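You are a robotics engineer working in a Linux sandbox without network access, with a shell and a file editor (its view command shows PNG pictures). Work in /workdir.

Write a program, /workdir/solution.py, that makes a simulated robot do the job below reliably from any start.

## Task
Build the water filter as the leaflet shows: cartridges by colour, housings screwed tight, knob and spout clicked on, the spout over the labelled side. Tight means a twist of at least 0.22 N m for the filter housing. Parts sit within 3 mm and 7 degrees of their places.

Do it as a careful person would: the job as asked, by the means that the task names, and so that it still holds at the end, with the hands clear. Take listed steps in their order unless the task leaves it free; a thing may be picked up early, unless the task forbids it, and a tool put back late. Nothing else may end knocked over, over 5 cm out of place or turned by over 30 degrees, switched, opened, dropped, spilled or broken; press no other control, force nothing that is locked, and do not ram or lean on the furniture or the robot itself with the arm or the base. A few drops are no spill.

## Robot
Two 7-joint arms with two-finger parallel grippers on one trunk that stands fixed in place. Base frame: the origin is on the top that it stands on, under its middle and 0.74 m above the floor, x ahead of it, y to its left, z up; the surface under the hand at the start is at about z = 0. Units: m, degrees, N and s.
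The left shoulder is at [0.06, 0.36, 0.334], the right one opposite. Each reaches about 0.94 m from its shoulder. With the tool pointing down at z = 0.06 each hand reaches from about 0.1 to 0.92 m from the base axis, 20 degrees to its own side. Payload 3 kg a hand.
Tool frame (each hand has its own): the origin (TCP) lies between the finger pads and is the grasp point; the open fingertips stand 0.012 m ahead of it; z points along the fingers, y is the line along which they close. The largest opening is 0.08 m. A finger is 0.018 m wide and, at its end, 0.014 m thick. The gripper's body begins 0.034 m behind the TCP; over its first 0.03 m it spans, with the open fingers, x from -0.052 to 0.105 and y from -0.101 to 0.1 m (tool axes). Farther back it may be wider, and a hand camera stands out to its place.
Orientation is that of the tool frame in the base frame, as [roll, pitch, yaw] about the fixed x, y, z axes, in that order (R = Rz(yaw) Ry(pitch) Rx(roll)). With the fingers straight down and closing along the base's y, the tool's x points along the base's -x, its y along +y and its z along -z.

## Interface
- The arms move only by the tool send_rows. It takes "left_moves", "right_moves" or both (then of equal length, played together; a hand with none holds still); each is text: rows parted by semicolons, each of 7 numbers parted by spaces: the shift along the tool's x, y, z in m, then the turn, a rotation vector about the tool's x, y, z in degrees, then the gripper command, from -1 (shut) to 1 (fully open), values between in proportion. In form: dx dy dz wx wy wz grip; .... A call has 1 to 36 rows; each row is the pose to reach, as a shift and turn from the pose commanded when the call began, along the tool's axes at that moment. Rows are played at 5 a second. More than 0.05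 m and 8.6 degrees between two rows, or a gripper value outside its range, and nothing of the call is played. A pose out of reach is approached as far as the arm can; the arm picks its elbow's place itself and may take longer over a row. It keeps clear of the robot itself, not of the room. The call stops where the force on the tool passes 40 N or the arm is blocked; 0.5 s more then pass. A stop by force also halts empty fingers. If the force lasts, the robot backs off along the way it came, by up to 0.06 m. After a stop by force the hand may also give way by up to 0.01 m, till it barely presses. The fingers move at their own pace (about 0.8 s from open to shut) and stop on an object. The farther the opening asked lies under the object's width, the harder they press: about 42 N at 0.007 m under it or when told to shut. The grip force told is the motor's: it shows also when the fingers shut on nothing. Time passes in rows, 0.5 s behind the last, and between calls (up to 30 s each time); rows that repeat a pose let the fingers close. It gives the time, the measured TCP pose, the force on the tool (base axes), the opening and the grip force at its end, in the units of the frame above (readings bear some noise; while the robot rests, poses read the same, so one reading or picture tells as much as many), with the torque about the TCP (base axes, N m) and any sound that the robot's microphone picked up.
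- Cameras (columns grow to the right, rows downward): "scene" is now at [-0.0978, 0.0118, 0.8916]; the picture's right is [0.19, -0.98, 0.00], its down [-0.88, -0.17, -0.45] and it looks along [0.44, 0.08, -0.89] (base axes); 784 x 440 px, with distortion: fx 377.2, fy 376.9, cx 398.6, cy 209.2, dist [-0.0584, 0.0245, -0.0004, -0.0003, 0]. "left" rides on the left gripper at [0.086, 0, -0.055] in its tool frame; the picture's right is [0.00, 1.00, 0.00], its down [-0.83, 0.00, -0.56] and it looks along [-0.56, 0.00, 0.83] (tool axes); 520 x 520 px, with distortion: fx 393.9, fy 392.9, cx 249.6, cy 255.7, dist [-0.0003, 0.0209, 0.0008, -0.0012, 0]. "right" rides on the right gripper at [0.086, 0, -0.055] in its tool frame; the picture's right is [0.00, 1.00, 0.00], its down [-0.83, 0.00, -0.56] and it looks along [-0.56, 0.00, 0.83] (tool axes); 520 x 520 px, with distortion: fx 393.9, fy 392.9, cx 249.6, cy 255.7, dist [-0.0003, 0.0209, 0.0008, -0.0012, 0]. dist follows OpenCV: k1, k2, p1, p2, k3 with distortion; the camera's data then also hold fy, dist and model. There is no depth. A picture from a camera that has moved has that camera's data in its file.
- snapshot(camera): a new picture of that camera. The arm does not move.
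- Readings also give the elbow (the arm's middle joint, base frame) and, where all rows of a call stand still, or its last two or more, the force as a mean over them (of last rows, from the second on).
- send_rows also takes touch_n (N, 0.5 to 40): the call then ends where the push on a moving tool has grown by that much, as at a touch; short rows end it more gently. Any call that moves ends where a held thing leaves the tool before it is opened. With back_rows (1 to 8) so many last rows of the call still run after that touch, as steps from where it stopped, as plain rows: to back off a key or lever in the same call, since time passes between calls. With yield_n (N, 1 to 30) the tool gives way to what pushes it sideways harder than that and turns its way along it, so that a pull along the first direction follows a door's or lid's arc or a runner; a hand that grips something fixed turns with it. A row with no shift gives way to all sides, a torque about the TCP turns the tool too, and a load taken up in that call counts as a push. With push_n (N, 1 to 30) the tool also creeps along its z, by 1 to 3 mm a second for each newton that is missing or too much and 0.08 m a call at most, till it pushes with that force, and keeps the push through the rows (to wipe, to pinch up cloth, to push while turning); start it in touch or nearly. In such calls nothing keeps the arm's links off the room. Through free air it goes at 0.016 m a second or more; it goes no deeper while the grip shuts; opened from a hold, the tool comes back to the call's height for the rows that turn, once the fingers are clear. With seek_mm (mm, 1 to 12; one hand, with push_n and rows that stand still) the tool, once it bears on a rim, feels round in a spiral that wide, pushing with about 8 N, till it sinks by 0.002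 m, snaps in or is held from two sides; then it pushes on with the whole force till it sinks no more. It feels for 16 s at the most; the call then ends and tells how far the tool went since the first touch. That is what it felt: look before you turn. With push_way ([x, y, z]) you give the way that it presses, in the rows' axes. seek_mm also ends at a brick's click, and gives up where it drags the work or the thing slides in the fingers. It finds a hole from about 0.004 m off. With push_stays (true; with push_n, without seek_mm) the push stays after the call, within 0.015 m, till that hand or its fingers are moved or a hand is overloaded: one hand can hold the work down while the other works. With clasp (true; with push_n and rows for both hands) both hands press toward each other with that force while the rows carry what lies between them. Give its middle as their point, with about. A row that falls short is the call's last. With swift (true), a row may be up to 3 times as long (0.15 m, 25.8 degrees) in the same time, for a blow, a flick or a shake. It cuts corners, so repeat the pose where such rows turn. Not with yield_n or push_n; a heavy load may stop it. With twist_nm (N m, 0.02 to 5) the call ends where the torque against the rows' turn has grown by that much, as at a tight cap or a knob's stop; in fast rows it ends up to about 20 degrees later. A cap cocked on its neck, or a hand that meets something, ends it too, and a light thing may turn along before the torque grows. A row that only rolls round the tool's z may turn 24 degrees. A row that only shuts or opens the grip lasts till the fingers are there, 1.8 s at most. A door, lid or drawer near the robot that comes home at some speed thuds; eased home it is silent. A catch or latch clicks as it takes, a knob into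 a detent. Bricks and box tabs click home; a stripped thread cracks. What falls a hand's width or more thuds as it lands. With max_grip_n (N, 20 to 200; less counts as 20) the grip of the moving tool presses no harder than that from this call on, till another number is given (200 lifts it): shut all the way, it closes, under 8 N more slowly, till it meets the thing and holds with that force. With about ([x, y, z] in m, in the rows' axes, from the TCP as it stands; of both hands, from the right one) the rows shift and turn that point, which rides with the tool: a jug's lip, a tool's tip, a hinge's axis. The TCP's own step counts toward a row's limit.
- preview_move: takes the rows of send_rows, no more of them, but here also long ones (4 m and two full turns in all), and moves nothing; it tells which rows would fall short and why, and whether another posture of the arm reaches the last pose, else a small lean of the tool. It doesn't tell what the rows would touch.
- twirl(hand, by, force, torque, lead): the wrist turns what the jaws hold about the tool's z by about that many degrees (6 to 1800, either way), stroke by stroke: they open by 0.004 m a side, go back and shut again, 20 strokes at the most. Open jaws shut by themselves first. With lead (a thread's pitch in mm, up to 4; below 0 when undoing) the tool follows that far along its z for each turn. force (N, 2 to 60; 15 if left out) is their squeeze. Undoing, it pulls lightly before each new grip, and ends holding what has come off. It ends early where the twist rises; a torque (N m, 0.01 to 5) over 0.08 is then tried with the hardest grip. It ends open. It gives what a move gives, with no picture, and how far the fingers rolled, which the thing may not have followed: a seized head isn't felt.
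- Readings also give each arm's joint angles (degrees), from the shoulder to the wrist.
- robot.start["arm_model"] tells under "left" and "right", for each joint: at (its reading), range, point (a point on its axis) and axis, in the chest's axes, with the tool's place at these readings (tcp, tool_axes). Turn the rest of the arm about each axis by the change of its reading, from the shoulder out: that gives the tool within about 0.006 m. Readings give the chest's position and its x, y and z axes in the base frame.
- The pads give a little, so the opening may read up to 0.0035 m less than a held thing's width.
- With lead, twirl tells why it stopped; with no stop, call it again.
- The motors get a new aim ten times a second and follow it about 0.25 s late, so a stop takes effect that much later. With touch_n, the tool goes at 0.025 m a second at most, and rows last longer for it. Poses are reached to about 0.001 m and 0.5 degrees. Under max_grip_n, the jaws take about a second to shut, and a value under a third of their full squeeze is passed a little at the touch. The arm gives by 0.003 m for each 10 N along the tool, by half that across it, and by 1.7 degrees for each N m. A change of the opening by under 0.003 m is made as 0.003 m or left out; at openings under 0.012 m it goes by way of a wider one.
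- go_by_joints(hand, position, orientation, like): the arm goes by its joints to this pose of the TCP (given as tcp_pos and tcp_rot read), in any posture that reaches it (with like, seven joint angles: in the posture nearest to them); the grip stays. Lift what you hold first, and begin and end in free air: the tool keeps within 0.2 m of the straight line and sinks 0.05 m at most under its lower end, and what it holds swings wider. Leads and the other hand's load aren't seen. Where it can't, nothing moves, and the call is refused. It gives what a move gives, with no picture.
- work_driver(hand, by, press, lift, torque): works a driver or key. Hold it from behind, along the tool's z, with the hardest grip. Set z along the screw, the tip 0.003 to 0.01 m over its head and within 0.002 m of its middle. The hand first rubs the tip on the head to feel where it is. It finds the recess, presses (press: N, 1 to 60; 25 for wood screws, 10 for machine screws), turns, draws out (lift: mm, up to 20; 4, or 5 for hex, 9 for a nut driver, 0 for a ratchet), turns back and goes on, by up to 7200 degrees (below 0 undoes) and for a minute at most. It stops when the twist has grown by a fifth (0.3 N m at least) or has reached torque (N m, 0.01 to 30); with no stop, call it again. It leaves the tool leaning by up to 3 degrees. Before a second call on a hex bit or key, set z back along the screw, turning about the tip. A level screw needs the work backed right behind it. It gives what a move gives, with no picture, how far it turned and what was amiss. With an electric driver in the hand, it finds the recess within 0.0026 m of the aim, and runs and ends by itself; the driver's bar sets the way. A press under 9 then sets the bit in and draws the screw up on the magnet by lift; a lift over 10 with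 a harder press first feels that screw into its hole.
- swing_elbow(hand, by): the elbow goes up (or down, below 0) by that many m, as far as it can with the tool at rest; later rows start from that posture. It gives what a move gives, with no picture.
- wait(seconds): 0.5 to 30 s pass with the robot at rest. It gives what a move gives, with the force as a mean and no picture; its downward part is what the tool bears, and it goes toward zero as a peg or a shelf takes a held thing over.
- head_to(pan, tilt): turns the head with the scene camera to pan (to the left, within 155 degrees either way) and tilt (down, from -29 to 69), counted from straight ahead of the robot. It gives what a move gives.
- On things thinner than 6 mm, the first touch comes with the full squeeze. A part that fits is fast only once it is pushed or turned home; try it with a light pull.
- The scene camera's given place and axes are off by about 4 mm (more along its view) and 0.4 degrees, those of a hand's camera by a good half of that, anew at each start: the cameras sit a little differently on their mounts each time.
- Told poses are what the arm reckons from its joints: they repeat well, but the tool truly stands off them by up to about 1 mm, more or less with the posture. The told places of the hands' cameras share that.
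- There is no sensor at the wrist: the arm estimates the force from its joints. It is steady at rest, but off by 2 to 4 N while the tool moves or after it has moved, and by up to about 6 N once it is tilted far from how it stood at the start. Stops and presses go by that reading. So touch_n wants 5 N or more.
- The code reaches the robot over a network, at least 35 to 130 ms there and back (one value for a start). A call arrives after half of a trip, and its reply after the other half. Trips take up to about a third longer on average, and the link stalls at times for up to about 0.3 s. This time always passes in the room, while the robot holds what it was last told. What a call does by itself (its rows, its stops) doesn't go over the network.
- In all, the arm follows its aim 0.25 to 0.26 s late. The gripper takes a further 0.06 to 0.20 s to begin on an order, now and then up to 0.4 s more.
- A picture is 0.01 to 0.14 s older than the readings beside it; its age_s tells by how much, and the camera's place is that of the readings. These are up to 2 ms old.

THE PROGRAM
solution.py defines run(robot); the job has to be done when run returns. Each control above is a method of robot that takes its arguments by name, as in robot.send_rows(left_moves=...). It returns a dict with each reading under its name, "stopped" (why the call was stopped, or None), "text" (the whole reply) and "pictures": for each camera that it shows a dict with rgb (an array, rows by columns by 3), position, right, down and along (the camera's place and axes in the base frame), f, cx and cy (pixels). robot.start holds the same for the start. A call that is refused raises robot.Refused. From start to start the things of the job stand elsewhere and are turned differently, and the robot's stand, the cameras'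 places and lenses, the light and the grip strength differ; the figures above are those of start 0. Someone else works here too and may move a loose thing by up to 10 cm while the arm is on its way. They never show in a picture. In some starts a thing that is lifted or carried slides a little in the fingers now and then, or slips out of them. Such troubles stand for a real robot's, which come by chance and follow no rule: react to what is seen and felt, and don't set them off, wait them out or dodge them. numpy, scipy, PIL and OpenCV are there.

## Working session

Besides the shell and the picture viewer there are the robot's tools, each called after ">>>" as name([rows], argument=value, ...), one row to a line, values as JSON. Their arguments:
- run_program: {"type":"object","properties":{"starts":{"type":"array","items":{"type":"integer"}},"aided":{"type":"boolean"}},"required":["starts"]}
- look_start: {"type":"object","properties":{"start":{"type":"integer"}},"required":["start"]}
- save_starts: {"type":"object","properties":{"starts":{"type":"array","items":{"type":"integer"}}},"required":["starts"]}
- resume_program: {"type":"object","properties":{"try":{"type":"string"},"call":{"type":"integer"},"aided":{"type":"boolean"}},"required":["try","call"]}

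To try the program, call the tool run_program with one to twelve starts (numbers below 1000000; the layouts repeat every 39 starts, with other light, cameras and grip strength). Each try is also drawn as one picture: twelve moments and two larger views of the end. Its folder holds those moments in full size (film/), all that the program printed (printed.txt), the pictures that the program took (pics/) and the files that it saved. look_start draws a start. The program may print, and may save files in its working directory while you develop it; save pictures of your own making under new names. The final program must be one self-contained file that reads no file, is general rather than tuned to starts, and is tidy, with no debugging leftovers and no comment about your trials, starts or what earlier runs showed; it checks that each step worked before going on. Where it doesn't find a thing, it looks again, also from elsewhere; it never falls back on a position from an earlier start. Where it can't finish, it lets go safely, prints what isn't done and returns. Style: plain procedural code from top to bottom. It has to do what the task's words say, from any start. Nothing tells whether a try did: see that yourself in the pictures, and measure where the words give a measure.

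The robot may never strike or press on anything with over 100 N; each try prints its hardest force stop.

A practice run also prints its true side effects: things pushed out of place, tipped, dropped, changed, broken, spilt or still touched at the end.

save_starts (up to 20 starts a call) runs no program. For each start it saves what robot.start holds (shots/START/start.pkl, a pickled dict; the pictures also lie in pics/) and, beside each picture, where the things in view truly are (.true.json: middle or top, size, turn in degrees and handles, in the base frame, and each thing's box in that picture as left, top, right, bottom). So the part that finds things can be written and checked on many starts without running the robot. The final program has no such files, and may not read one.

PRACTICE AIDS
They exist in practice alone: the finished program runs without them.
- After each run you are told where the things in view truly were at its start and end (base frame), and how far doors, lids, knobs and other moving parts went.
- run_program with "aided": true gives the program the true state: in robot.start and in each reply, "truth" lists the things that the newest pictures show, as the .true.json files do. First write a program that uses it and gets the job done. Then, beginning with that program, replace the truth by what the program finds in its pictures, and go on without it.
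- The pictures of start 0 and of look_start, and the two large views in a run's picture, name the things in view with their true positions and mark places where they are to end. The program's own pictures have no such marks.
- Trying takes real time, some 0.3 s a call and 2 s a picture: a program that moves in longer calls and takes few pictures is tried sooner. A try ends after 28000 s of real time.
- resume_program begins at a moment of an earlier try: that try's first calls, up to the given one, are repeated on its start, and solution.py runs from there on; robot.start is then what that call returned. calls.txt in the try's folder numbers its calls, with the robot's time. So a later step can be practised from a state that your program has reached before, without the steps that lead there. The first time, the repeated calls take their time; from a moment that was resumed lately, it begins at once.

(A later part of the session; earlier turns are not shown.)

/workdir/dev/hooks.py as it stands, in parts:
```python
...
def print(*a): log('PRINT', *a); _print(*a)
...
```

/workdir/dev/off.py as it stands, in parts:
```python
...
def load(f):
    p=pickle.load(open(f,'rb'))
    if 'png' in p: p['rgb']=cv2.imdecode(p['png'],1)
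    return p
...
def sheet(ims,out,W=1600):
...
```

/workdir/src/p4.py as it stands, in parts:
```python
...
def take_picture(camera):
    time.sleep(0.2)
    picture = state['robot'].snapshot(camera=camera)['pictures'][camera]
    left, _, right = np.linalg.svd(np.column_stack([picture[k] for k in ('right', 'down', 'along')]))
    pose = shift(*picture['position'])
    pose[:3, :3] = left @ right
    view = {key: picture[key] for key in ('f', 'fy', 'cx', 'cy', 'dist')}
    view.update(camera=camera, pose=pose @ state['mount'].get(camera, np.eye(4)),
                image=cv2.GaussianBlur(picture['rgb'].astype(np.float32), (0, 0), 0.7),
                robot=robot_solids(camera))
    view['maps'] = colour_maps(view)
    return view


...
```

>>> run_program(starts=[262,263,264,265,266,267,268,269,270,271,272,273])

```text
start 262: the program ran to its end; ended at 1227 s after 631 calls; force stops 1, the hardest at 40 N; side effects: none; picture: runs/051_start262/film.png
truly, at the start (base frame, m): filter base middle [0.228, 0.086, 0.032], turned 51.0 degrees; sealing ring middle [0.485, 0.209, 0.023], turned -95.0 degrees; sediment cartridge middle [0.3, 0.366, 0.056], turned -27.0 degrees; sealing ring middle [0.477, 0.123, 0.023], turned -95.0 degrees; carbon cartridge middle [0.444, 0.398, 0.056], turned -155.0 degrees; sealing ring middle [0.47, 0.036, 0.023], turned -95.0 degrees; mineral cartridge middle [0.346, 0.294, 0.056], turned -69.0 degrees; filter housing middle [0.277, -0.218, 0.065], turned 141.0 degrees; filter housing middle [0.414, -0.308, 0.028], turned 92.0 degrees; filter housing middle [0.538, -0.205, 0.028], turned 139.0 degrees; valve knob middle [0.451, 0.33, 0.01], turned 146.0 degrees; filter spout middle [0.472, -0.063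, 0.095], turned -5.0 degrees; filter leaflet middle [0.659, 0.121, 0.133], turned -88.0 degrees; ribbed parts board middle [0.475, 0.1, 0.016], turned -95.0 degrees
truly, at the end (base frame, m): filter base middle [0.226, 0.086, 0.032], turned 51.0 degrees; sediment cartridge middle [0.141, -0.018, 0.093], turned -67.0 degrees; sealing ring middle [0.142, -0.019, 0.039], turned -137.0 degrees; carbon cartridge middle [0.195, 0.046, 0.093], turned 8.0 degrees; sealing ring middle [0.194, 0.047, 0.04], turned 0.0 degrees; mineral cartridge middle [0.249, 0.113, 0.093], turned -93.0 degrees; filter housing middle [0.141, -0.019, 0.107], turned 107.0 degrees; filter housing middle [0.195, 0.047, 0.107], turned 66.0 degrees; filter housing middle [0.249, 0.113, 0.107], turned -36.0 degrees; valve knob middle [0.322, 0.204, 0.055], turned 151.0 degrees; filter spout middle [0.318, 0.145, 0.124], turned 49.0 degrees; lid middle [0.69, -0.69, 0.283], turned -90.0 degrees
Trouble: the ring 1 left the fingers
The housing 3 is tight: it bore 0.81 N m after 1089 degrees.
The housing 2 is tight: it bore 0.63 N m after 1717 degrees.
The housing 1 is tight: it bore 0.57 N m after 1087 degrees.
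Trouble: the spout left the fingers
Trouble: the spout left the fingers
The filter is built.

start 263: the program ran to its end; ended at 833 s after 493 calls; force stops 0; side effects: none; picture: runs/051_start263/film.png
truly, at the start (base frame, m): filter base middle [0.155, 0.03, 0.032], turned -78.0 degrees; sealing ring middle [0.41, 0.245, 0.023], turned -89.0 degrees; sediment cartridge middle [0.233, 0.318, 0.056], turned -81.0 degrees; sealing ring middle [0.411, 0.159, 0.023], turned -89.0 degrees; carbon cartridge middle [0.247, 0.496, 0.056], turned -66.0 degrees; sealing ring middle [0.413, 0.072, 0.023], turned -89.0 degrees; mineral cartridge middle [0.308, 0.267, 0.056], turned 24.0 degrees; filter housing middle [0.32, -0.195, 0.028], turned -131.0 degrees; filter housing middle [0.43, -0.388, 0.028], turned 104.0 degrees; filter housing middle [0.505, -0.231, 0.028], turned -125.0 degrees; valve knob middle [0.36, 0.41, 0.01], turned -157.0 degrees; filter spout middle [0.424, -0.026, 0.095], turned 1.0 degrees; filter leaflet middle [0.602, 0.086, 0.133], turned -87.0 degrees; ribbed parts board middle [0.412, 0.136, 0.016], turned -89.0 degrees
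truly, at the end (base frame, m): filter base middle [0.154, 0.031, 0.032], turned -78.0 degrees; sealing ring middle [0.162, -0.004, 0.04], turned -92.0 degrees; sediment cartridge middle [0.125, 0.163, 0.093], turned -129.0 degrees; sealing ring middle [0.143, 0.079, 0.039], turned -52.0 degrees; carbon cartridge middle [0.143, 0.08, 0.093], turned -129.0 degrees; sealing ring middle [0.124, 0.162, 0.039], turned -114.0 degrees; mineral cartridge middle [0.161, -0.003, 0.093], turned 21.0 degrees; filter housing middle [0.161, -0.004, 0.107], turned 79.0 degrees; filter housing middle [0.125, 0.162, 0.107], turned 67.0 degrees; filter housing middle [0.143, 0.079, 0.107], turned 119.0 degrees; valve knob middle [0.187, -0.118, 0.055], turned 172.0 degrees; filter spout middle [0.144, -0.08, 0.124], turned -77.0 degrees; lid middle [0.64, -0.69, 0.283], turned -90.0 degrees
The housing 1 is tight: it bore 0.70 N m after 1089 degrees.
Trouble: it found no way there; nothing moved
Trouble: the housing 2 is not where it was
The housing 2 is tight: it bore 0.68 N m after 1089 degrees.
The housing 3 is tight: it bore 0.53 N m after 1088 degrees.
The filter is built.

start 264: the program ran to its end; ended at 1114 s after 592 calls; force stops 0; side effects: none; picture: runs/051_start264/film.png
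truly, at the start (base frame, m): filter base middle [0.33, 0.067, 0.032], turned -91.0 degrees; sealing ring middle [0.485, 0.221, 0.023], turned -94.0 degrees; sediment cartridge middle [0.294, 0.413, 0.056], turned 96.0 degrees; sealing ring middle [0.479, 0.134, 0.023], turned -94.0 degrees; carbon cartridge middle [0.419, 0.493, 0.056], turned 12.0 degrees; sealing ring middle [0.474, 0.047, 0.023], turned -94.0 degrees; mineral cartridge middle [0.181, 0.227, 0.056], turned -109.0 degrees; filter housing middle [0.396, -0.199, 0.028], turned -119.0 degrees; filter housing middle [0.334, -0.34, 0.028], turned 167.0 degrees; filter housing middle [0.535, -0.215, 0.028], turned -132.0 degrees; valve knob middle [0.43, 0.334, 0.01], turned -124.0 degrees; filter spout middle [0.477, -0.051, 0.095], turned -4.0 degrees; filter leaflet middle [0.659, 0.083, 0.133], turned -87.0 degrees; ribbed parts board middle [0.478, 0.111, 0.016], turned -94.0 degrees
truly, at the end (base frame, m): filter base middle [0.33, 0.067, 0.032], turned -91.0 degrees; sealing ring middle [0.332, 0.204, 0.04], turned 156.0 degrees; sediment cartridge middle [0.334, 0.202, 0.093], turned 94.0 degrees; sealing ring middle [0.329, 0.033, 0.04], turned -93.0 degrees; carbon cartridge middle [0.331, 0.117, 0.093], turned -94.0 degrees; sealing ring middle [0.33, 0.118, 0.039], turned -65.0 degrees; mineral cartridge middle [0.329, 0.033, 0.093], turned -113.0 degrees; filter housing middle [0.333, 0.202, 0.107], turned -85.0 degrees; filter housing middle [0.329, 0.032, 0.107], turned 33.0 degrees; filter housing middle [0.331, 0.117, 0.107], turned -10.0 degrees; valve knob middle [0.326, -0.085, 0.055], turned -172.0 degrees; filter spout middle [0.294, -0.037, 0.124], turned -91.0 degrees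; lid middle [0.69, -0.69, 0.283], turned -90.0 degrees
Trouble: the blue cartridge left the fingers
Trouble: the blue cartridge left the fingers
Trouble: the arm was stopped on its way
The housing 3 is tight: it bore 0.58 N m after 1087 degrees.
The housing 2 is tight: it bore 0.73 N m after 1089 degrees.
Trouble: the housing 1 is not where it was
The housing 1 is tight: it bore 0.50 N m after 1088 degrees.
The filter is built.

start 265: the program ran to its end; ended at 1037 s after 489 calls; force stops 0; side effects: wf housing1 on the floor; picture: runs/051_start265/film.png
truly, at the start (base frame, m): filter base middle [0.235, 0.017, 0.032], turned 105.0 degrees; sealing ring middle [0.442, 0.209, 0.023], turned -97.0 degrees; sediment cartridge middle [0.309, 0.34, 0.056], turned -51.0 degrees; sealing ring middle [0.431, 0.122, 0.023], turned -97.0 degrees; carbon cartridge middle [0.279, 0.439, 0.056], turned -122.0 degrees; sealing ring middle [0.421, 0.036, 0.023], turned -97.0 degrees; mineral cartridge middle [0.289, 0.256, 0.056], turned 171.0 degrees; filter housing middle [0.182, -0.24, 0.028], turned -21.0 degrees; filter housing middle [0.339, -0.389, 0.028], turned 81.0 degrees; filter housing middle [0.576, -0.286, 0.028], turned -139.0 degrees; valve knob middle [0.415, 0.329, 0.01], turned 150.0 degrees; filter spout middle [0.419, -0.062, 0.095], turned -7.0 degrees; filter leaflet middle [0.669, 0.117, 0.133], turned -89.0 degrees; ribbed parts board middle [0.429, 0.1, 0.016], turned -97.0 degrees
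truly, at the end (base frame, m): filter base middle [0.234, 0.017, 0.032], turned 104.0 degrees; sediment cartridge middle [0.267, -0.113, 0.093], turned -66.0 degrees; sealing ring middle [0.225, 0.051, 0.04], turned -94.0 degrees; carbon cartridge middle [0.246, -0.031, 0.093], turned 28.0 degrees; mineral cartridge middle [0.225, 0.051, 0.093], turned -160.0 degrees; filter housing middle [0.246, -0.031, 0.107], turned 123.0 degrees; filter housing middle [-0.089, -0.54, -0.712], turned 93.0 degrees; filter housing middle [0.267, -0.113, 0.107], turned -24.0 degrees; valve knob middle [0.415, 0.329, 0.01], turned 150.0 degrees; filter spout middle [0.397, -0.053, 0.095], turned -43.0 degrees; lid middle [0.69, -0.69, 0.283], turned -90.0 degrees
The housing 2 is tight: it bore 0.89 N m after 1090 degrees.
Trouble: the housing 3 left the fingers
The housing 1 is tight: it bore 0.65 N m after 1088 degrees.
Trouble: the part is not to be seen
Trouble: no hand can take the part
Trouble: the part is not to be seen
Trouble: no hand can take the part
Trouble: the housing 3 is not where it was
Trouble: the part is not to be seen
Trouble: the part is not to be seen
Not done: tight housing 3, knob, spout

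start 266: the program ran to its end; ended at 815 s after 476 calls; force stops 0; side effects: none; picture: runs/051_start266/film.png
truly, at the start (base frame, m): filter base middle [0.296, -0.01, 0.032], turned -89.0 degrees; sealing ring middle [0.476, 0.167, 0.023], turned -103.0 degrees; sediment cartridge middle [0.428, 0.263, 0.056], turned -66.0 degrees; sealing ring middle [0.457, 0.082, 0.023], turned -103.0 degrees; carbon cartridge middle [0.516, 0.368, 0.056], turned -77.0 degrees; sealing ring middle [0.438, -0.003, 0.023], turned -103.0 degrees; mineral cartridge middle [0.307, 0.248, 0.056], turned -150.0 degrees; filter housing middle [0.202, -0.313, 0.028], turned -100.0 degrees; filter housing middle [0.37, -0.365, 0.028], turned 71.0 degrees; filter housing middle [0.543, -0.35, 0.028], turned 32.0 degrees; valve knob middle [0.402, 0.349, 0.01], turned -167.0 degrees; filter spout middle [0.426, -0.101, 0.095], turned -13.0 degrees; ribbed parts board middle [0.452, 0.059, 0.016], turned -103.0 degrees; filter leaflet middle [0.661, -0.004, 0.133], turned -92.0 degrees
truly, at the end (base frame, m): filter base middle [0.296, -0.009, 0.032], turned -88.0 degrees; sediment cartridge middle [0.291, 0.126, 0.093], turned -65.0 degrees; sealing ring middle [0.295, 0.041, 0.04], turned -98.0 degrees; carbon cartridge middle [0.295, 0.04, 0.093], turned -76.0 degrees; sealing ring middle [0.293, 0.126, 0.039], turned -174.0 degrees; mineral cartridge middle [0.297, -0.044, 0.093], turned -163.0 degrees; filter housing middle [0.297, -0.044, 0.107], turned -101.0 degrees; filter housing middle [0.292, 0.126, 0.107], turned -142.0 degrees; filter housing middle [0.294, 0.041, 0.107], turned -157.0 degrees; valve knob middle [0.3, -0.161, 0.055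], turned 120.0 degrees; filter spout middle [0.265, -0.115, 0.124], turned -88.0 degrees
The housing 1 is tight: it bore 0.69 N m after 1089 degrees.
The housing 2 is tight: it bore 0.57 N m after 1088 degrees.
The housing 3 is tight: it bore 0.43 N m after 1089 degrees.
The filter is built.

start 267: the program ran to its end; ended at 817 s after 463 calls; force stops 0; side effects: none; picture: runs/051_start267/film.png
truly, at the start (base frame, m): filter base middle [0.239, 0.078, 0.032], turned 44.0 degrees; sealing ring middle [0.505, 0.239, 0.023], turned -90.0 degrees; sediment cartridge middle [0.289, 0.398, 0.056], turned -141.0 degrees; sealing ring middle [0.506, 0.152, 0.023], turned -90.0 degrees; carbon cartridge middle [0.407, 0.383, 0.056], turned -121.0 degrees; sealing ring middle [0.506, 0.065, 0.023], turned -90.0 degrees; mineral cartridge middle [0.3, 0.299, 0.056], turned -49.0 degrees; filter housing middle [0.268, -0.165, 0.028], turned -178.0 degrees; filter housing middle [0.343, -0.251, 0.028], turned -10.0 degrees; filter housing middle [0.499, -0.226, 0.028], turned -170.0 degrees; valve knob middle [0.47, 0.315, 0.01], turned -124.0 degrees; filter spout middle [0.517, -0.033, 0.095], turned 0.0 degrees; filter leaflet middle [0.669, 0.043, 0.133], turned -90.0 degrees; ribbed parts board middle [0.506, 0.129, 0.016], turned -90.0 degrees
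truly, at the end (base frame, m): filter base middle [0.236, 0.078, 0.032], turned 44.0 degrees; sealing ring middle [0.138, -0.015, 0.04], turned -164.0 degrees; sediment cartridge middle [0.14, -0.015, 0.093], turned 158.0 degrees; sealing ring middle [0.2, 0.045, 0.039], turned -164.0 degrees; carbon cartridge middle [0.2, 0.043, 0.093], turned 149.0 degrees; sealing ring middle [0.262, 0.103, 0.04], turned -151.0 degrees; mineral cartridge middle [0.262, 0.103, 0.093], turned -80.0 degrees; filter housing middle [0.262, 0.103, 0.107], turned -118.0 degrees; filter housing middle [0.2, 0.044, 0.107], turned -36.0 degrees; filter housing middle [0.139, -0.015, 0.107], turned -69.0 degrees; valve knob middle [0.346, 0.184, 0.055], turned -171.0 degrees; filter spout middle [0.335, 0.127, 0.124], turned 44.0 degrees; lid middle [0.69, -0.69, 0.283], turned -90.0 degrees
The housing 1 is tight: it bore 0.59 N m after 1089 degrees.
The housing 3 is tight: it bore 0.80 N m after 1089 degrees.
The housing 2 is tight: it bore 0.60 N m after 1088 degrees.
The filter is built.

start 268: the program ran to its end; ended at 789 s after 456 calls; force stops 0; side effects: none; picture: runs/051_start268/film.png
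truly, at the start (base frame, m): filter base middle [0.262, -0.033, 0.032], turned -69.0 degrees; sealing ring middle [0.481, 0.137, 0.023], turned -86.0 degrees; sediment cartridge middle [0.397, 0.228, 0.056], turned 146.0 degrees; sealing ring middle [0.487, 0.05, 0.023], turned -86.0 degrees; carbon cartridge middle [0.479, 0.304, 0.056], turned -45.0 degrees; sealing ring middle [0.493, -0.037, 0.023], turned -86.0 degrees; mineral cartridge middle [0.202, 0.196, 0.056], turned 158.0 degrees; filter housing middle [0.306, -0.286, 0.028], turned 10.0 degrees; filter housing middle [0.314, -0.43, 0.028], turned 49.0 degrees; filter housing middle [0.516, -0.345, 0.028], turned -75.0 degrees; valve knob middle [0.47, 0.215, 0.01], turned 161.0 degrees; filter spout middle [0.51, -0.134, 0.095], turned 4.0 degrees; filter leaflet middle [0.665, -0.041, 0.133], turned -92.0 degrees; ribbed parts board middle [0.489, 0.027, 0.016], turned -86.0 degrees
truly, at the end (base frame, m): filter base middle [0.261, -0.033, 0.032], turned -68.0 degrees; sealing ring middle [0.274, -0.065, 0.04], turned -126.0 degrees; sediment cartridge middle [0.212, 0.093, 0.093], turned -163.0 degrees; sealing ring middle [0.242, 0.014, 0.039], turned -95.0 degrees; carbon cartridge middle [0.243, 0.013, 0.093], turned -99.0 degrees; sealing ring middle [0.211, 0.093, 0.04], turned -22.0 degrees; mineral cartridge middle [0.275, -0.065, 0.093], turned 134.0 degrees; filter housing middle [0.243, 0.013, 0.107], turned -77.0 degrees; filter housing middle [0.274, -0.066, 0.107], turned -91.0 degrees; filter housing middle [0.212, 0.093, 0.107], turned 13.0 degrees; valve knob middle [0.317, -0.174, 0.055], turned 138.0 degrees; filter spout middle [0.269, -0.142, 0.124], turned -70.0 degrees
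The housing 1 is tight: it bore 0.53 N m after 1090 degrees.
The housing 2 is tight: it bore 0.62 N m after 1090 degrees.
The housing 3 is tight: it bore 0.54 N m after 1090 degrees.
The filter is built.

start 269: the program ran to its end; ended at 986 s after 532 calls; force stops 0; side effects: none; picture: runs/051_start269/film.png
truly, at the start (base frame, m): filter base middle [0.327, -0.048, 0.032], turned -86.0 degrees; sealing ring middle [0.497, 0.071, 0.023], turned -89.0 degrees; sediment cartridge middle [0.241, 0.21, 0.056], turned 150.0 degrees; sealing ring middle [0.498, -0.016, 0.023], turned -89.0 degrees; carbon cartridge middle [0.237, 0.304, 0.056], turned 46.0 degrees; sealing ring middle [0.499, -0.103, 0.023], turned -89.0 degrees; mineral cartridge middle [0.339, 0.236, 0.056], turned -115.0 degrees; filter housing middle [0.355, -0.279, 0.028], turned 97.0 degrees; filter housing middle [0.34, -0.461, 0.028], turned -77.0 degrees; filter housing middle [0.459, -0.288, 0.028], turned -9.0 degrees; valve knob middle [0.34, 0.306, 0.01], turned -13.0 degrees; filter spout middle [0.511, -0.201, 0.095], turned 1.0 degrees; filter leaflet middle [0.666, 0.064, 0.133], turned -92.0 degrees; ribbed parts board middle [0.499, -0.039, 0.016], turned -89.0 degrees
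truly, at the end (base frame, m): filter base middle [0.328, -0.048, 0.032], turned -85.0 degrees; sealing ring middle [0.331, -0.084, 0.04], turned -128.0 degrees; sediment cartridge middle [0.318, 0.087, 0.093], turned 125.0 degrees; carbon cartridge middle [0.324, 0.002, 0.093], turned -10.0 degrees; mineral cartridge middle [0.332, -0.083, 0.093], turned 173.0 degrees; filter housing middle [0.331, -0.083, 0.107], turned -177.0 degrees; filter housing middle [0.318, 0.086, 0.107], turned -139.0 degrees; filter housing middle [0.324, 0.001, 0.107], turned 131.0 degrees; valve knob middle [0.34, -0.2, 0.055], turned -23.0 degrees; filter spout middle [0.303, -0.156, 0.124], turned -86.0 degrees
The housing 3 is tight: it bore 0.62 N m after 1089 degrees.
Trouble: the housing 1 is not where it was
The housing 2 is tight: it bore 0.66 N m after 1088 degrees.
The housing 1 is tight: it bore 0.61 N m after 1091 degrees.
The filter is built.

start 270: the program ran to its end; ended at 901 s after 513 calls; force stops 0; side effects: none; picture: runs/051_start270/film.png
truly, at the start (base frame, m): filter base middle [0.138, 0.009, 0.032], turned 79.0 degrees; sealing ring middle [0.396, 0.163, 0.023], turned -94.0 degrees; sediment cartridge middle [0.251, 0.354, 0.056], turned 67.0 degrees; sealing ring middle [0.391, 0.077, 0.023], turned -94.0 degrees; carbon cartridge middle [0.314, 0.573, 0.056], turned 44.0 degrees; sealing ring middle [0.385, -0.01, 0.023], turned -94.0 degrees; mineral cartridge middle [0.281, 0.18, 0.056], turned 30.0 degrees; filter housing middle [0.287, -0.196, 0.065], turned -107.0 degrees; filter housing middle [0.304, -0.375, 0.028], turned 27.0 degrees; filter housing middle [0.488, -0.225, 0.028], turned 31.0 degrees;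 valve knob middle [0.32, 0.281, 0.01], turned -55.0 degrees; filter spout middle [0.388, -0.109, 0.095], turned -4.0 degrees; filter leaflet middle [0.611, 0.186, 0.133], turned -93.0 degrees; ribbed parts board middle [0.389, 0.054, 0.016], turned -94.0 degrees
truly, at the end (base frame, m): filter base middle [0.135, 0.011, 0.032], turned 78.0 degrees; sediment cartridge middle [0.107, -0.121, 0.093], turned 175.0 degrees; carbon cartridge middle [0.125, -0.038, 0.093], turned -162.0 degrees; sealing ring middle [0.142, 0.046, 0.039], turned 165.0 degrees; mineral cartridge middle [0.143, 0.045, 0.093], turned -12.0 degrees; filter housing middle [0.108, -0.122, 0.107], turned -157.0 degrees; filter housing middle [0.125, -0.038, 0.107], turned -78.0 degrees; filter housing middle [0.142, 0.045, 0.107], turned -141.0 degrees; valve knob middle [0.165, 0.16, 0.055], turned -21.0 degrees; filter spout middle [0.189, 0.108, 0.124], turned 80.0 degrees; lid middle [0.64, -0.69, 0.283], turned -90.0 degrees
Trouble: the ring 1 left the fingers
The housing 3 is tight: it bore 0.51 N m after 1091 degrees.
The housing 2 is tight: it bore 0.59 N m after 1086 degrees.
The housing 1 is tight: it bore 0.73 N m after 1090 degrees.
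The filter is built.

start 271: the program ran to its end; ended at 721 s after 430 calls; force stops 0; side effects: none; picture: runs/051_start271/film.png
truly, at the start (base frame, m): filter base middle [0.23, -0.008, 0.032], turned -81.0 degrees; sealing ring middle [0.388, 0.114, 0.023], turned -94.0 degrees; sediment cartridge middle [0.378, 0.303, 0.056], turned -179.0 degrees; sealing ring middle [0.382, 0.027, 0.023], turned -94.0 degrees; carbon cartridge middle [0.386, 0.365, 0.056], turned 168.0 degrees; sealing ring middle [0.377, -0.059, 0.023], turned -94.0 degrees; mineral cartridge middle [0.246, 0.219, 0.056], turned -84.0 degrees; filter housing middle [0.233, -0.277, 0.065], turned -117.0 degrees; filter housing middle [0.317, -0.433, 0.028], turned 105.0 degrees; filter housing middle [0.491, -0.253, 0.028], turned 28.0 degrees; valve knob middle [0.429, 0.227, 0.01], turned -80.0 degrees; filter spout middle [0.381, -0.158, 0.095], turned -4.0 degrees; filter leaflet middle [0.592, 0.041, 0.133], turned -85.0 degrees
truly, at the end (base frame, m): filter base middle [0.229, -0.008, 0.032], turned -81.0 degrees; sealing ring middle [0.221, 0.041, 0.039], turned -72.0 degrees; sediment cartridge middle [0.209, 0.127, 0.093], turned -170.0 degrees; sealing ring middle [0.234, -0.043, 0.039], turned -57.0 degrees; carbon cartridge middle [0.222, 0.041, 0.093], turned 101.0 degrees; sealing ring middle [0.209, 0.125, 0.039], turned -39.0 degrees; mineral cartridge middle [0.235, -0.042, 0.093], turned -45.0 degrees; filter housing middle [0.209, 0.126, 0.107], turned -162.0 degrees; filter housing middle [0.222, 0.042, 0.107], turned 29.0 degrees; filter housing middle [0.234, -0.042, 0.107], turned -102.0 degrees; valve knob middle [0.252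, -0.158, 0.055], turned -87.0 degrees; filter spout middle [0.211, -0.115, 0.124], turned -84.0 degrees
The housing 3 is tight: it bore 0.70 N m after 1089 degrees.
The housing 2 is tight: it bore 0.80 N m after 1090 degrees.
The housing 1 is tight: it bore 0.82 N m after 1090 degrees.
The filter is built.

start 272: the program ran to its end; ended at 788 s after 467 calls; force stops 0; side effects: none; picture: runs/051_start272/film.png
truly, at the start (base frame, m): filter base middle [0.226, -0.067, 0.032], turned -87.0 degrees; sealing ring middle [0.494, 0.057, 0.023], turned -87.0 degrees; sediment cartridge middle [0.46, 0.198, 0.056], turned 0.0 degrees; sealing ring middle [0.498, -0.03, 0.023], turned -87.0 degrees; carbon cartridge middle [0.274, 0.294, 0.056], turned 177.0 degrees; sealing ring middle [0.503, -0.117, 0.023], turned -87.0 degrees; mineral cartridge middle [0.345, 0.107, 0.056], turned 149.0 degrees; filter housing middle [0.383, -0.377, 0.065], turned -99.0 degrees; filter housing middle [0.279, -0.379, 0.028], turned -75.0 degrees; filter housing middle [0.464, -0.265, 0.028], turned -174.0 degrees; valve knob middle [0.565, 0.165, 0.01], turned 78.0 degrees; filter spout middle [0.518, -0.214, 0.095], turned 3.0 degrees; filter leaflet middle [0.669, -0.12, 0.133], turned -89.0 degrees; ribbed parts board middle [0.5, -0.053, 0.016], turned -87.0 degrees
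truly, at the end (base frame, m): filter base middle [0.226, -0.066, 0.032], turned -87.0 degrees; sealing ring middle [0.227, -0.101, 0.039], turned -126.0 degrees; sediment cartridge middle [0.217, 0.069, 0.093], turned -27.0 degrees; sealing ring middle [0.219, 0.069, 0.04], turned -27.0 degrees; carbon cartridge middle [0.223, -0.015, 0.093], turned 180.0 degrees; sealing ring middle [0.223, -0.015, 0.039], turned -85.0 degrees; mineral cartridge middle [0.227, -0.101, 0.093], turned 137.0 degrees; filter housing middle [0.218, 0.069, 0.107], turned -14.0 degrees; filter housing middle [0.223, -0.016, 0.107], turned -7.0 degrees; filter housing middle [0.228, -0.101, 0.107], turned 133.0 degrees; valve knob middle [0.235, -0.218, 0.055], turned 51.0 degrees; filter spout middle [0.199, -0.172, 0.124], turned -87.0 degrees
The housing 2 is tight: it bore 0.55 N m after 1089 degrees.
The housing 1 is tight: it bore 0.65 N m after 1088 degrees.
Trouble: the housing 3 is not where it was
The housing 3 is tight: it bore 0.59 N m after 1089 degrees.
The filter is built.

start 273: the program ran to its end; ended at 751 s after 451 calls; force stops 0; side effects: none; picture: runs/051_start273/film.png
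truly, at the start (base frame, m): filter base middle [0.235, 0.089, 0.032], turned -90.0 degrees; sealing ring middle [0.405, 0.164, 0.023], turned -92.0 degrees; sediment cartridge middle [0.229, 0.328, 0.056], turned 25.0 degrees; sealing ring middle [0.402, 0.077, 0.023], turned -92.0 degrees; carbon cartridge middle [0.504, 0.51, 0.056], turned -62.0 degrees; sealing ring middle [0.399, -0.01, 0.023], turned -92.0 degrees; mineral cartridge middle [0.318, 0.302, 0.056], turned -173.0 degrees; filter housing middle [0.206, -0.163, 0.028], turned -161.0 degrees; filter housing middle [0.224, -0.274, 0.028], turned -3.0 degrees; filter housing middle [0.386, -0.236, 0.028], turned 41.0 degrees; valve knob middle [0.333, 0.248, 0.01], turned 173.0 degrees; filter spout middle [0.405, -0.108, 0.095], turned -2.0 degrees; filter leaflet middle [0.589, 0.115, 0.133], turned -89.0 degrees; ribbed parts board middle [0.401, 0.054, 0.016], turned -92.0 degrees
truly, at the end (base frame, m): filter base middle [0.234, 0.089, 0.032], turned -90.0 degrees; sealing ring middle [0.233, 0.224, 0.039], turned -79.0 degrees; sediment cartridge middle [0.234, 0.224, 0.093], turned -50.0 degrees; sealing ring middle [0.233, 0.139, 0.039], turned -64.0 degrees; carbon cartridge middle [0.234, 0.139, 0.093], turned -121.0 degrees; sealing ring middle [0.235, 0.053, 0.04], turned -47.0 degrees; mineral cartridge middle [0.234, 0.054, 0.093], turned -173.0 degrees; filter housing middle [0.234, 0.224, 0.107], turned -20.0 degrees; filter housing middle [0.234, 0.054, 0.107], turned -98.0 degrees; filter housing middle [0.234, 0.139, 0.107], turned -76.0 degrees; valve knob middle [0.235, -0.063, 0.055], turned 70.0 degrees; filter spout middle [0.202, -0.016, 0.124], turned -90.0 degrees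; lid middle [0.64, -0.69, 0.283], turned -90.0 degrees
The housing 2 is tight: it bore 0.49 N m after 1088 degrees.
The housing 1 is tight: it bore 0.68 N m after 1089 degrees.
The housing 3 is tight: it bore 0.45 N m after 1088 degrees.
The filter is built.
```

```bash
cd /workdir && cat /tmp/r5.txt; cmp solution.py dev/final_v5.py && echo same; ls runs/051_start265/pics | grep png | awk -F_ '$1>230' | tr '\n' ' '
```

```text
045_start232 housing 1 [(2, 0, 29), (2, 0, 25)]
045_start234 beige cartridge [(2, 0, 20), (2, 0, 22)]
045_start234 black cartridge [(2, 90, 32), (2, 90, 23)]
045_start235 housing 2 [(2, 90, 51), (2, 90, 46)]
045_start236 housing 3 [(2, 0, 41), (2, 0, 35)]
045_start236 housing 1 [(2, 0, 35), (2, 0, 35)]
045_start236 housing 2 [(1, 90, 34), (1, 90, 27)]
045_start238 housing 1 [(1, 90, 32), (1, 90, 37)]
045_start239 housing 1 [(2, 0, 36), (2, 0, 39)]
045_start239 housing 2 [(1, 90, 29), (1, 90, 24)]
045_start239 housing 3 [(1, 90, 21), (1, 90, 27)]
047_start240 housing 1 [(3, 0, 43), (3, 0, 32)]
047_start241 housing 3 [(3, 90, 30), (3, 90, 36)]
047_start241 housing 1 [(2, 90, 27), (2, 90, 35)]
047_start241 knob [(1, 0, 10), (1, 0, 10)]
047_start243 housing 1 [(1, 0, 36), (1, 0, 36)]
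047_start243 housing 2 [(2, 90, 23), (2, 90, 30)]
047_start244 housing 2 [(3, 90, 33), (3, 90, 30)]
047_start245 housing 3 [(2, 90, 19), (2, 90, 18)]
047_start246 housing 2 [(1, 90, 23), (1, 90, 44)]
047_start247 ring 3 [(3, 76, 16), (3, 104, 10)]
047_start248 beige cartridge [(2, 90, 30), (2, 90, 48)]
047_start248 housing 3 [(2, 90, 27), (2, 90, 26)]
047_start249 housing 1 [(1, 180, 31), (1, 180, 30)]
047_start249 housing 3 [(1, 90, 34), (1, 90, 28)]
047_start249 housing 2 [(2, 91, 25), (2, 91, 23)]
047_start249 spout [None, None]
047_start250 housing 2 [(1, 0, 33), (1, 0, 32)]
047_start250 housing 3 [(1, 90, 30), (1, 90, 28)]
047_start251 housing 2 [(2, 90, 54), (2, 90, 39)]
same
231_right.png 239_right.png 242_right.png 253_left.png 293_right.png 297_right.png 304_right.png 314_right.png 317_right.png 327_left.png 328_right.png 329_scene.png 332_left.png 334_left.png 337_right.png 339_right.png 345_left.png 348_left.png 355_left.png 365_left.png 368_left.png 376_left.png 380_left.png 388_left.png 422_left.png 423_right.png 424_scene.png 427_left.png 429_left.png 432_right.png 434_right.png 438_left.png 439_right.png 440_scene.png 443_left.png 445_left.png 448_right.png 450_right.png 454_left.png 455_right.png 456_scene.png 459_left.png 461_left.png 464_right.png 466_right.png 470_left.png 471_right.png 472_scene.png 475_left.png 477_left.png 480_right.png 482_right.png 487_left.png 490_left.png 494_right.png 497_right.png 502_right.png 507_right.png 512_left.png 513_right.png 514_scene.png 517_left.png 519_left.png 522_right.png 524_right.png 528_left.png 529_right.png 530_scene.png 533_left.png 535_left.png 538_right.png 540_right.png 
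```

View /workdir/runs/051_start265/film.png

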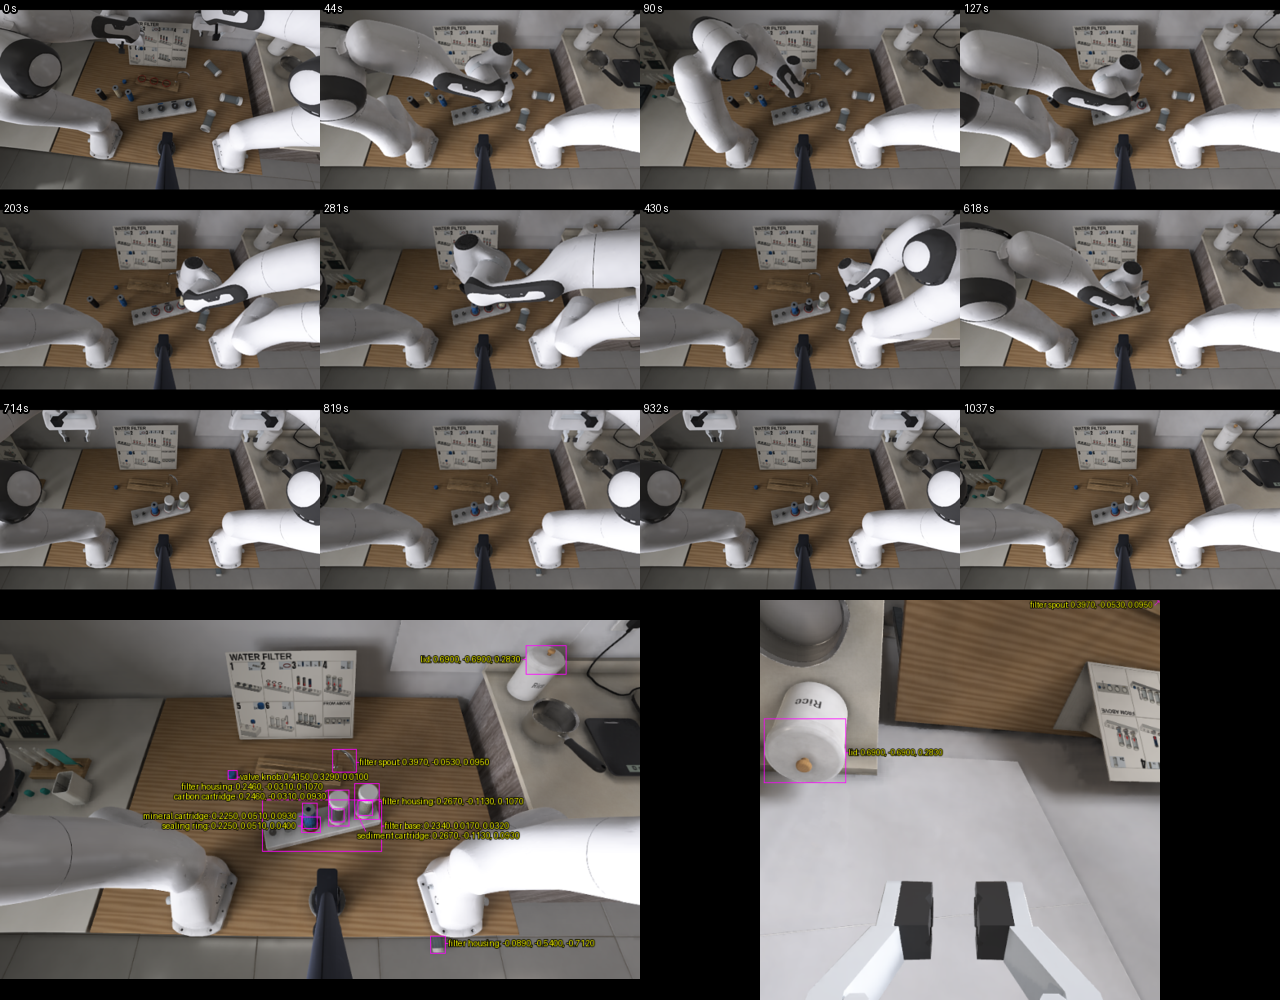

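```bash
cd /workdir && sed -n 262,300p runs/051_start265/calls.txt | cut -c1-110 | tr '\n' ';'; python3 - <<'E'
import cv2,glob,numpy as np,json
P='/workdir/runs/051_start265/pics/'
ims=[]
for n in ['293_right','297_right','304_right','314_right','317_right','328_right','329_scene','487_left','490_left','494_right','497_right','502_right','507_right']:
    im=cv2.imread(P+n+'.png'); j=json.load(open(P+n+'.json')); print(n,j['position'],j['along'])
    im=cv2.resize(im,(int(im.shape[1]*320/im.shape[0]),320)); cv2.putText(im,n,(4,16),0,.6,(0,255,255),2); ims.append(im)
import sys; sys.path.insert(0,'dev')
from off import sheet
sheet(ims,'/tmp/a.png',1600)
E
```

```text
262 439.2 s send_rows;263 442.6 s go_by_joints;264 442.9 s snapshot;265 443.9 s send_rows;266 446.8 s send_rows;267 448.4 s send_rows;268 450.1 s send_rows;269 451.2 s send_rows;270 454.0 s send_rows;271 455.0 s send_rows;272 457.1 s go_by_joints;273 457.4 s snapshot;274 458.3 s send_rows;275 461.0 s send_rows;276 461.2 s snapshot;277 462.2 s send_rows;278 464.8 s send_rows;279 465.5 s send_rows;280 467.0 s send_rows;281 469.7 s send_rows;282 471.2 s go_by_joints;283 472.4 s send_rows;284 475.0 s go_by_joints;285 477.0 s go_by_joints;286 477.2 s snapshot;287 477.5 s snapshot;288 477.8 s snapshot;289 480.5 s go_by_joints;290 482.2 s go_by_joints;291 482.4 s snapshot;292 486.2 s go_by_joints;293 486.4 s snapshot;294 488.9 s go_by_joints;295 491.0 s go_by_joints;296 491.3 s snapshot;297 495.1 s go_by_joints;298 495.3 s snapshot;299 526.1 s send_rows;300 528.7 s go_by_joints;293_right [0.3395, -0.382, 0.3338] [0.0086, 0.0716, -0.9974]
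297_right [0.3379, -0.3823, 0.1689] [0.0171, 0.0802, -0.9966]
304_right [0.4931, -0.2769, 0.2861] [-0.2593, 0.9632, 0.0709]
314_right [0.4926, -0.2732, 0.3881] [-0.1483, 0.547, -0.824]
317_right [0.494, -0.2722, 0.2236] [-0.1445, 0.5441, -0.8265]
328_right [0.3409, -0.3603, 0.5617] [-0.0096, 0.0043, -1.0]
329_scene [-0.0962, 0.0, 0.8922] [0.4553, 0.0003, -0.8903]
487_left [0.4824, 0.0745, 0.2601] [0.8089, 0.0185, -0.5877]
490_left [0.5013, 0.007, 0.2926] [0.7816, 0.2084, -0.588]
494_right [0.4881, 0.0709, 0.2639] [0.8104, -0.0507, -0.5837]
497_right [0.4916, 0.0775, 0.1343] [0.8094, -0.0586, -0.5843]
502_right [0.488, 0.071, 0.2615] [0.8117, -0.0264, -0.5835]
507_right [0.5004, 0.0221, 0.2836] [0.8098, -0.0003, -0.5866]
```

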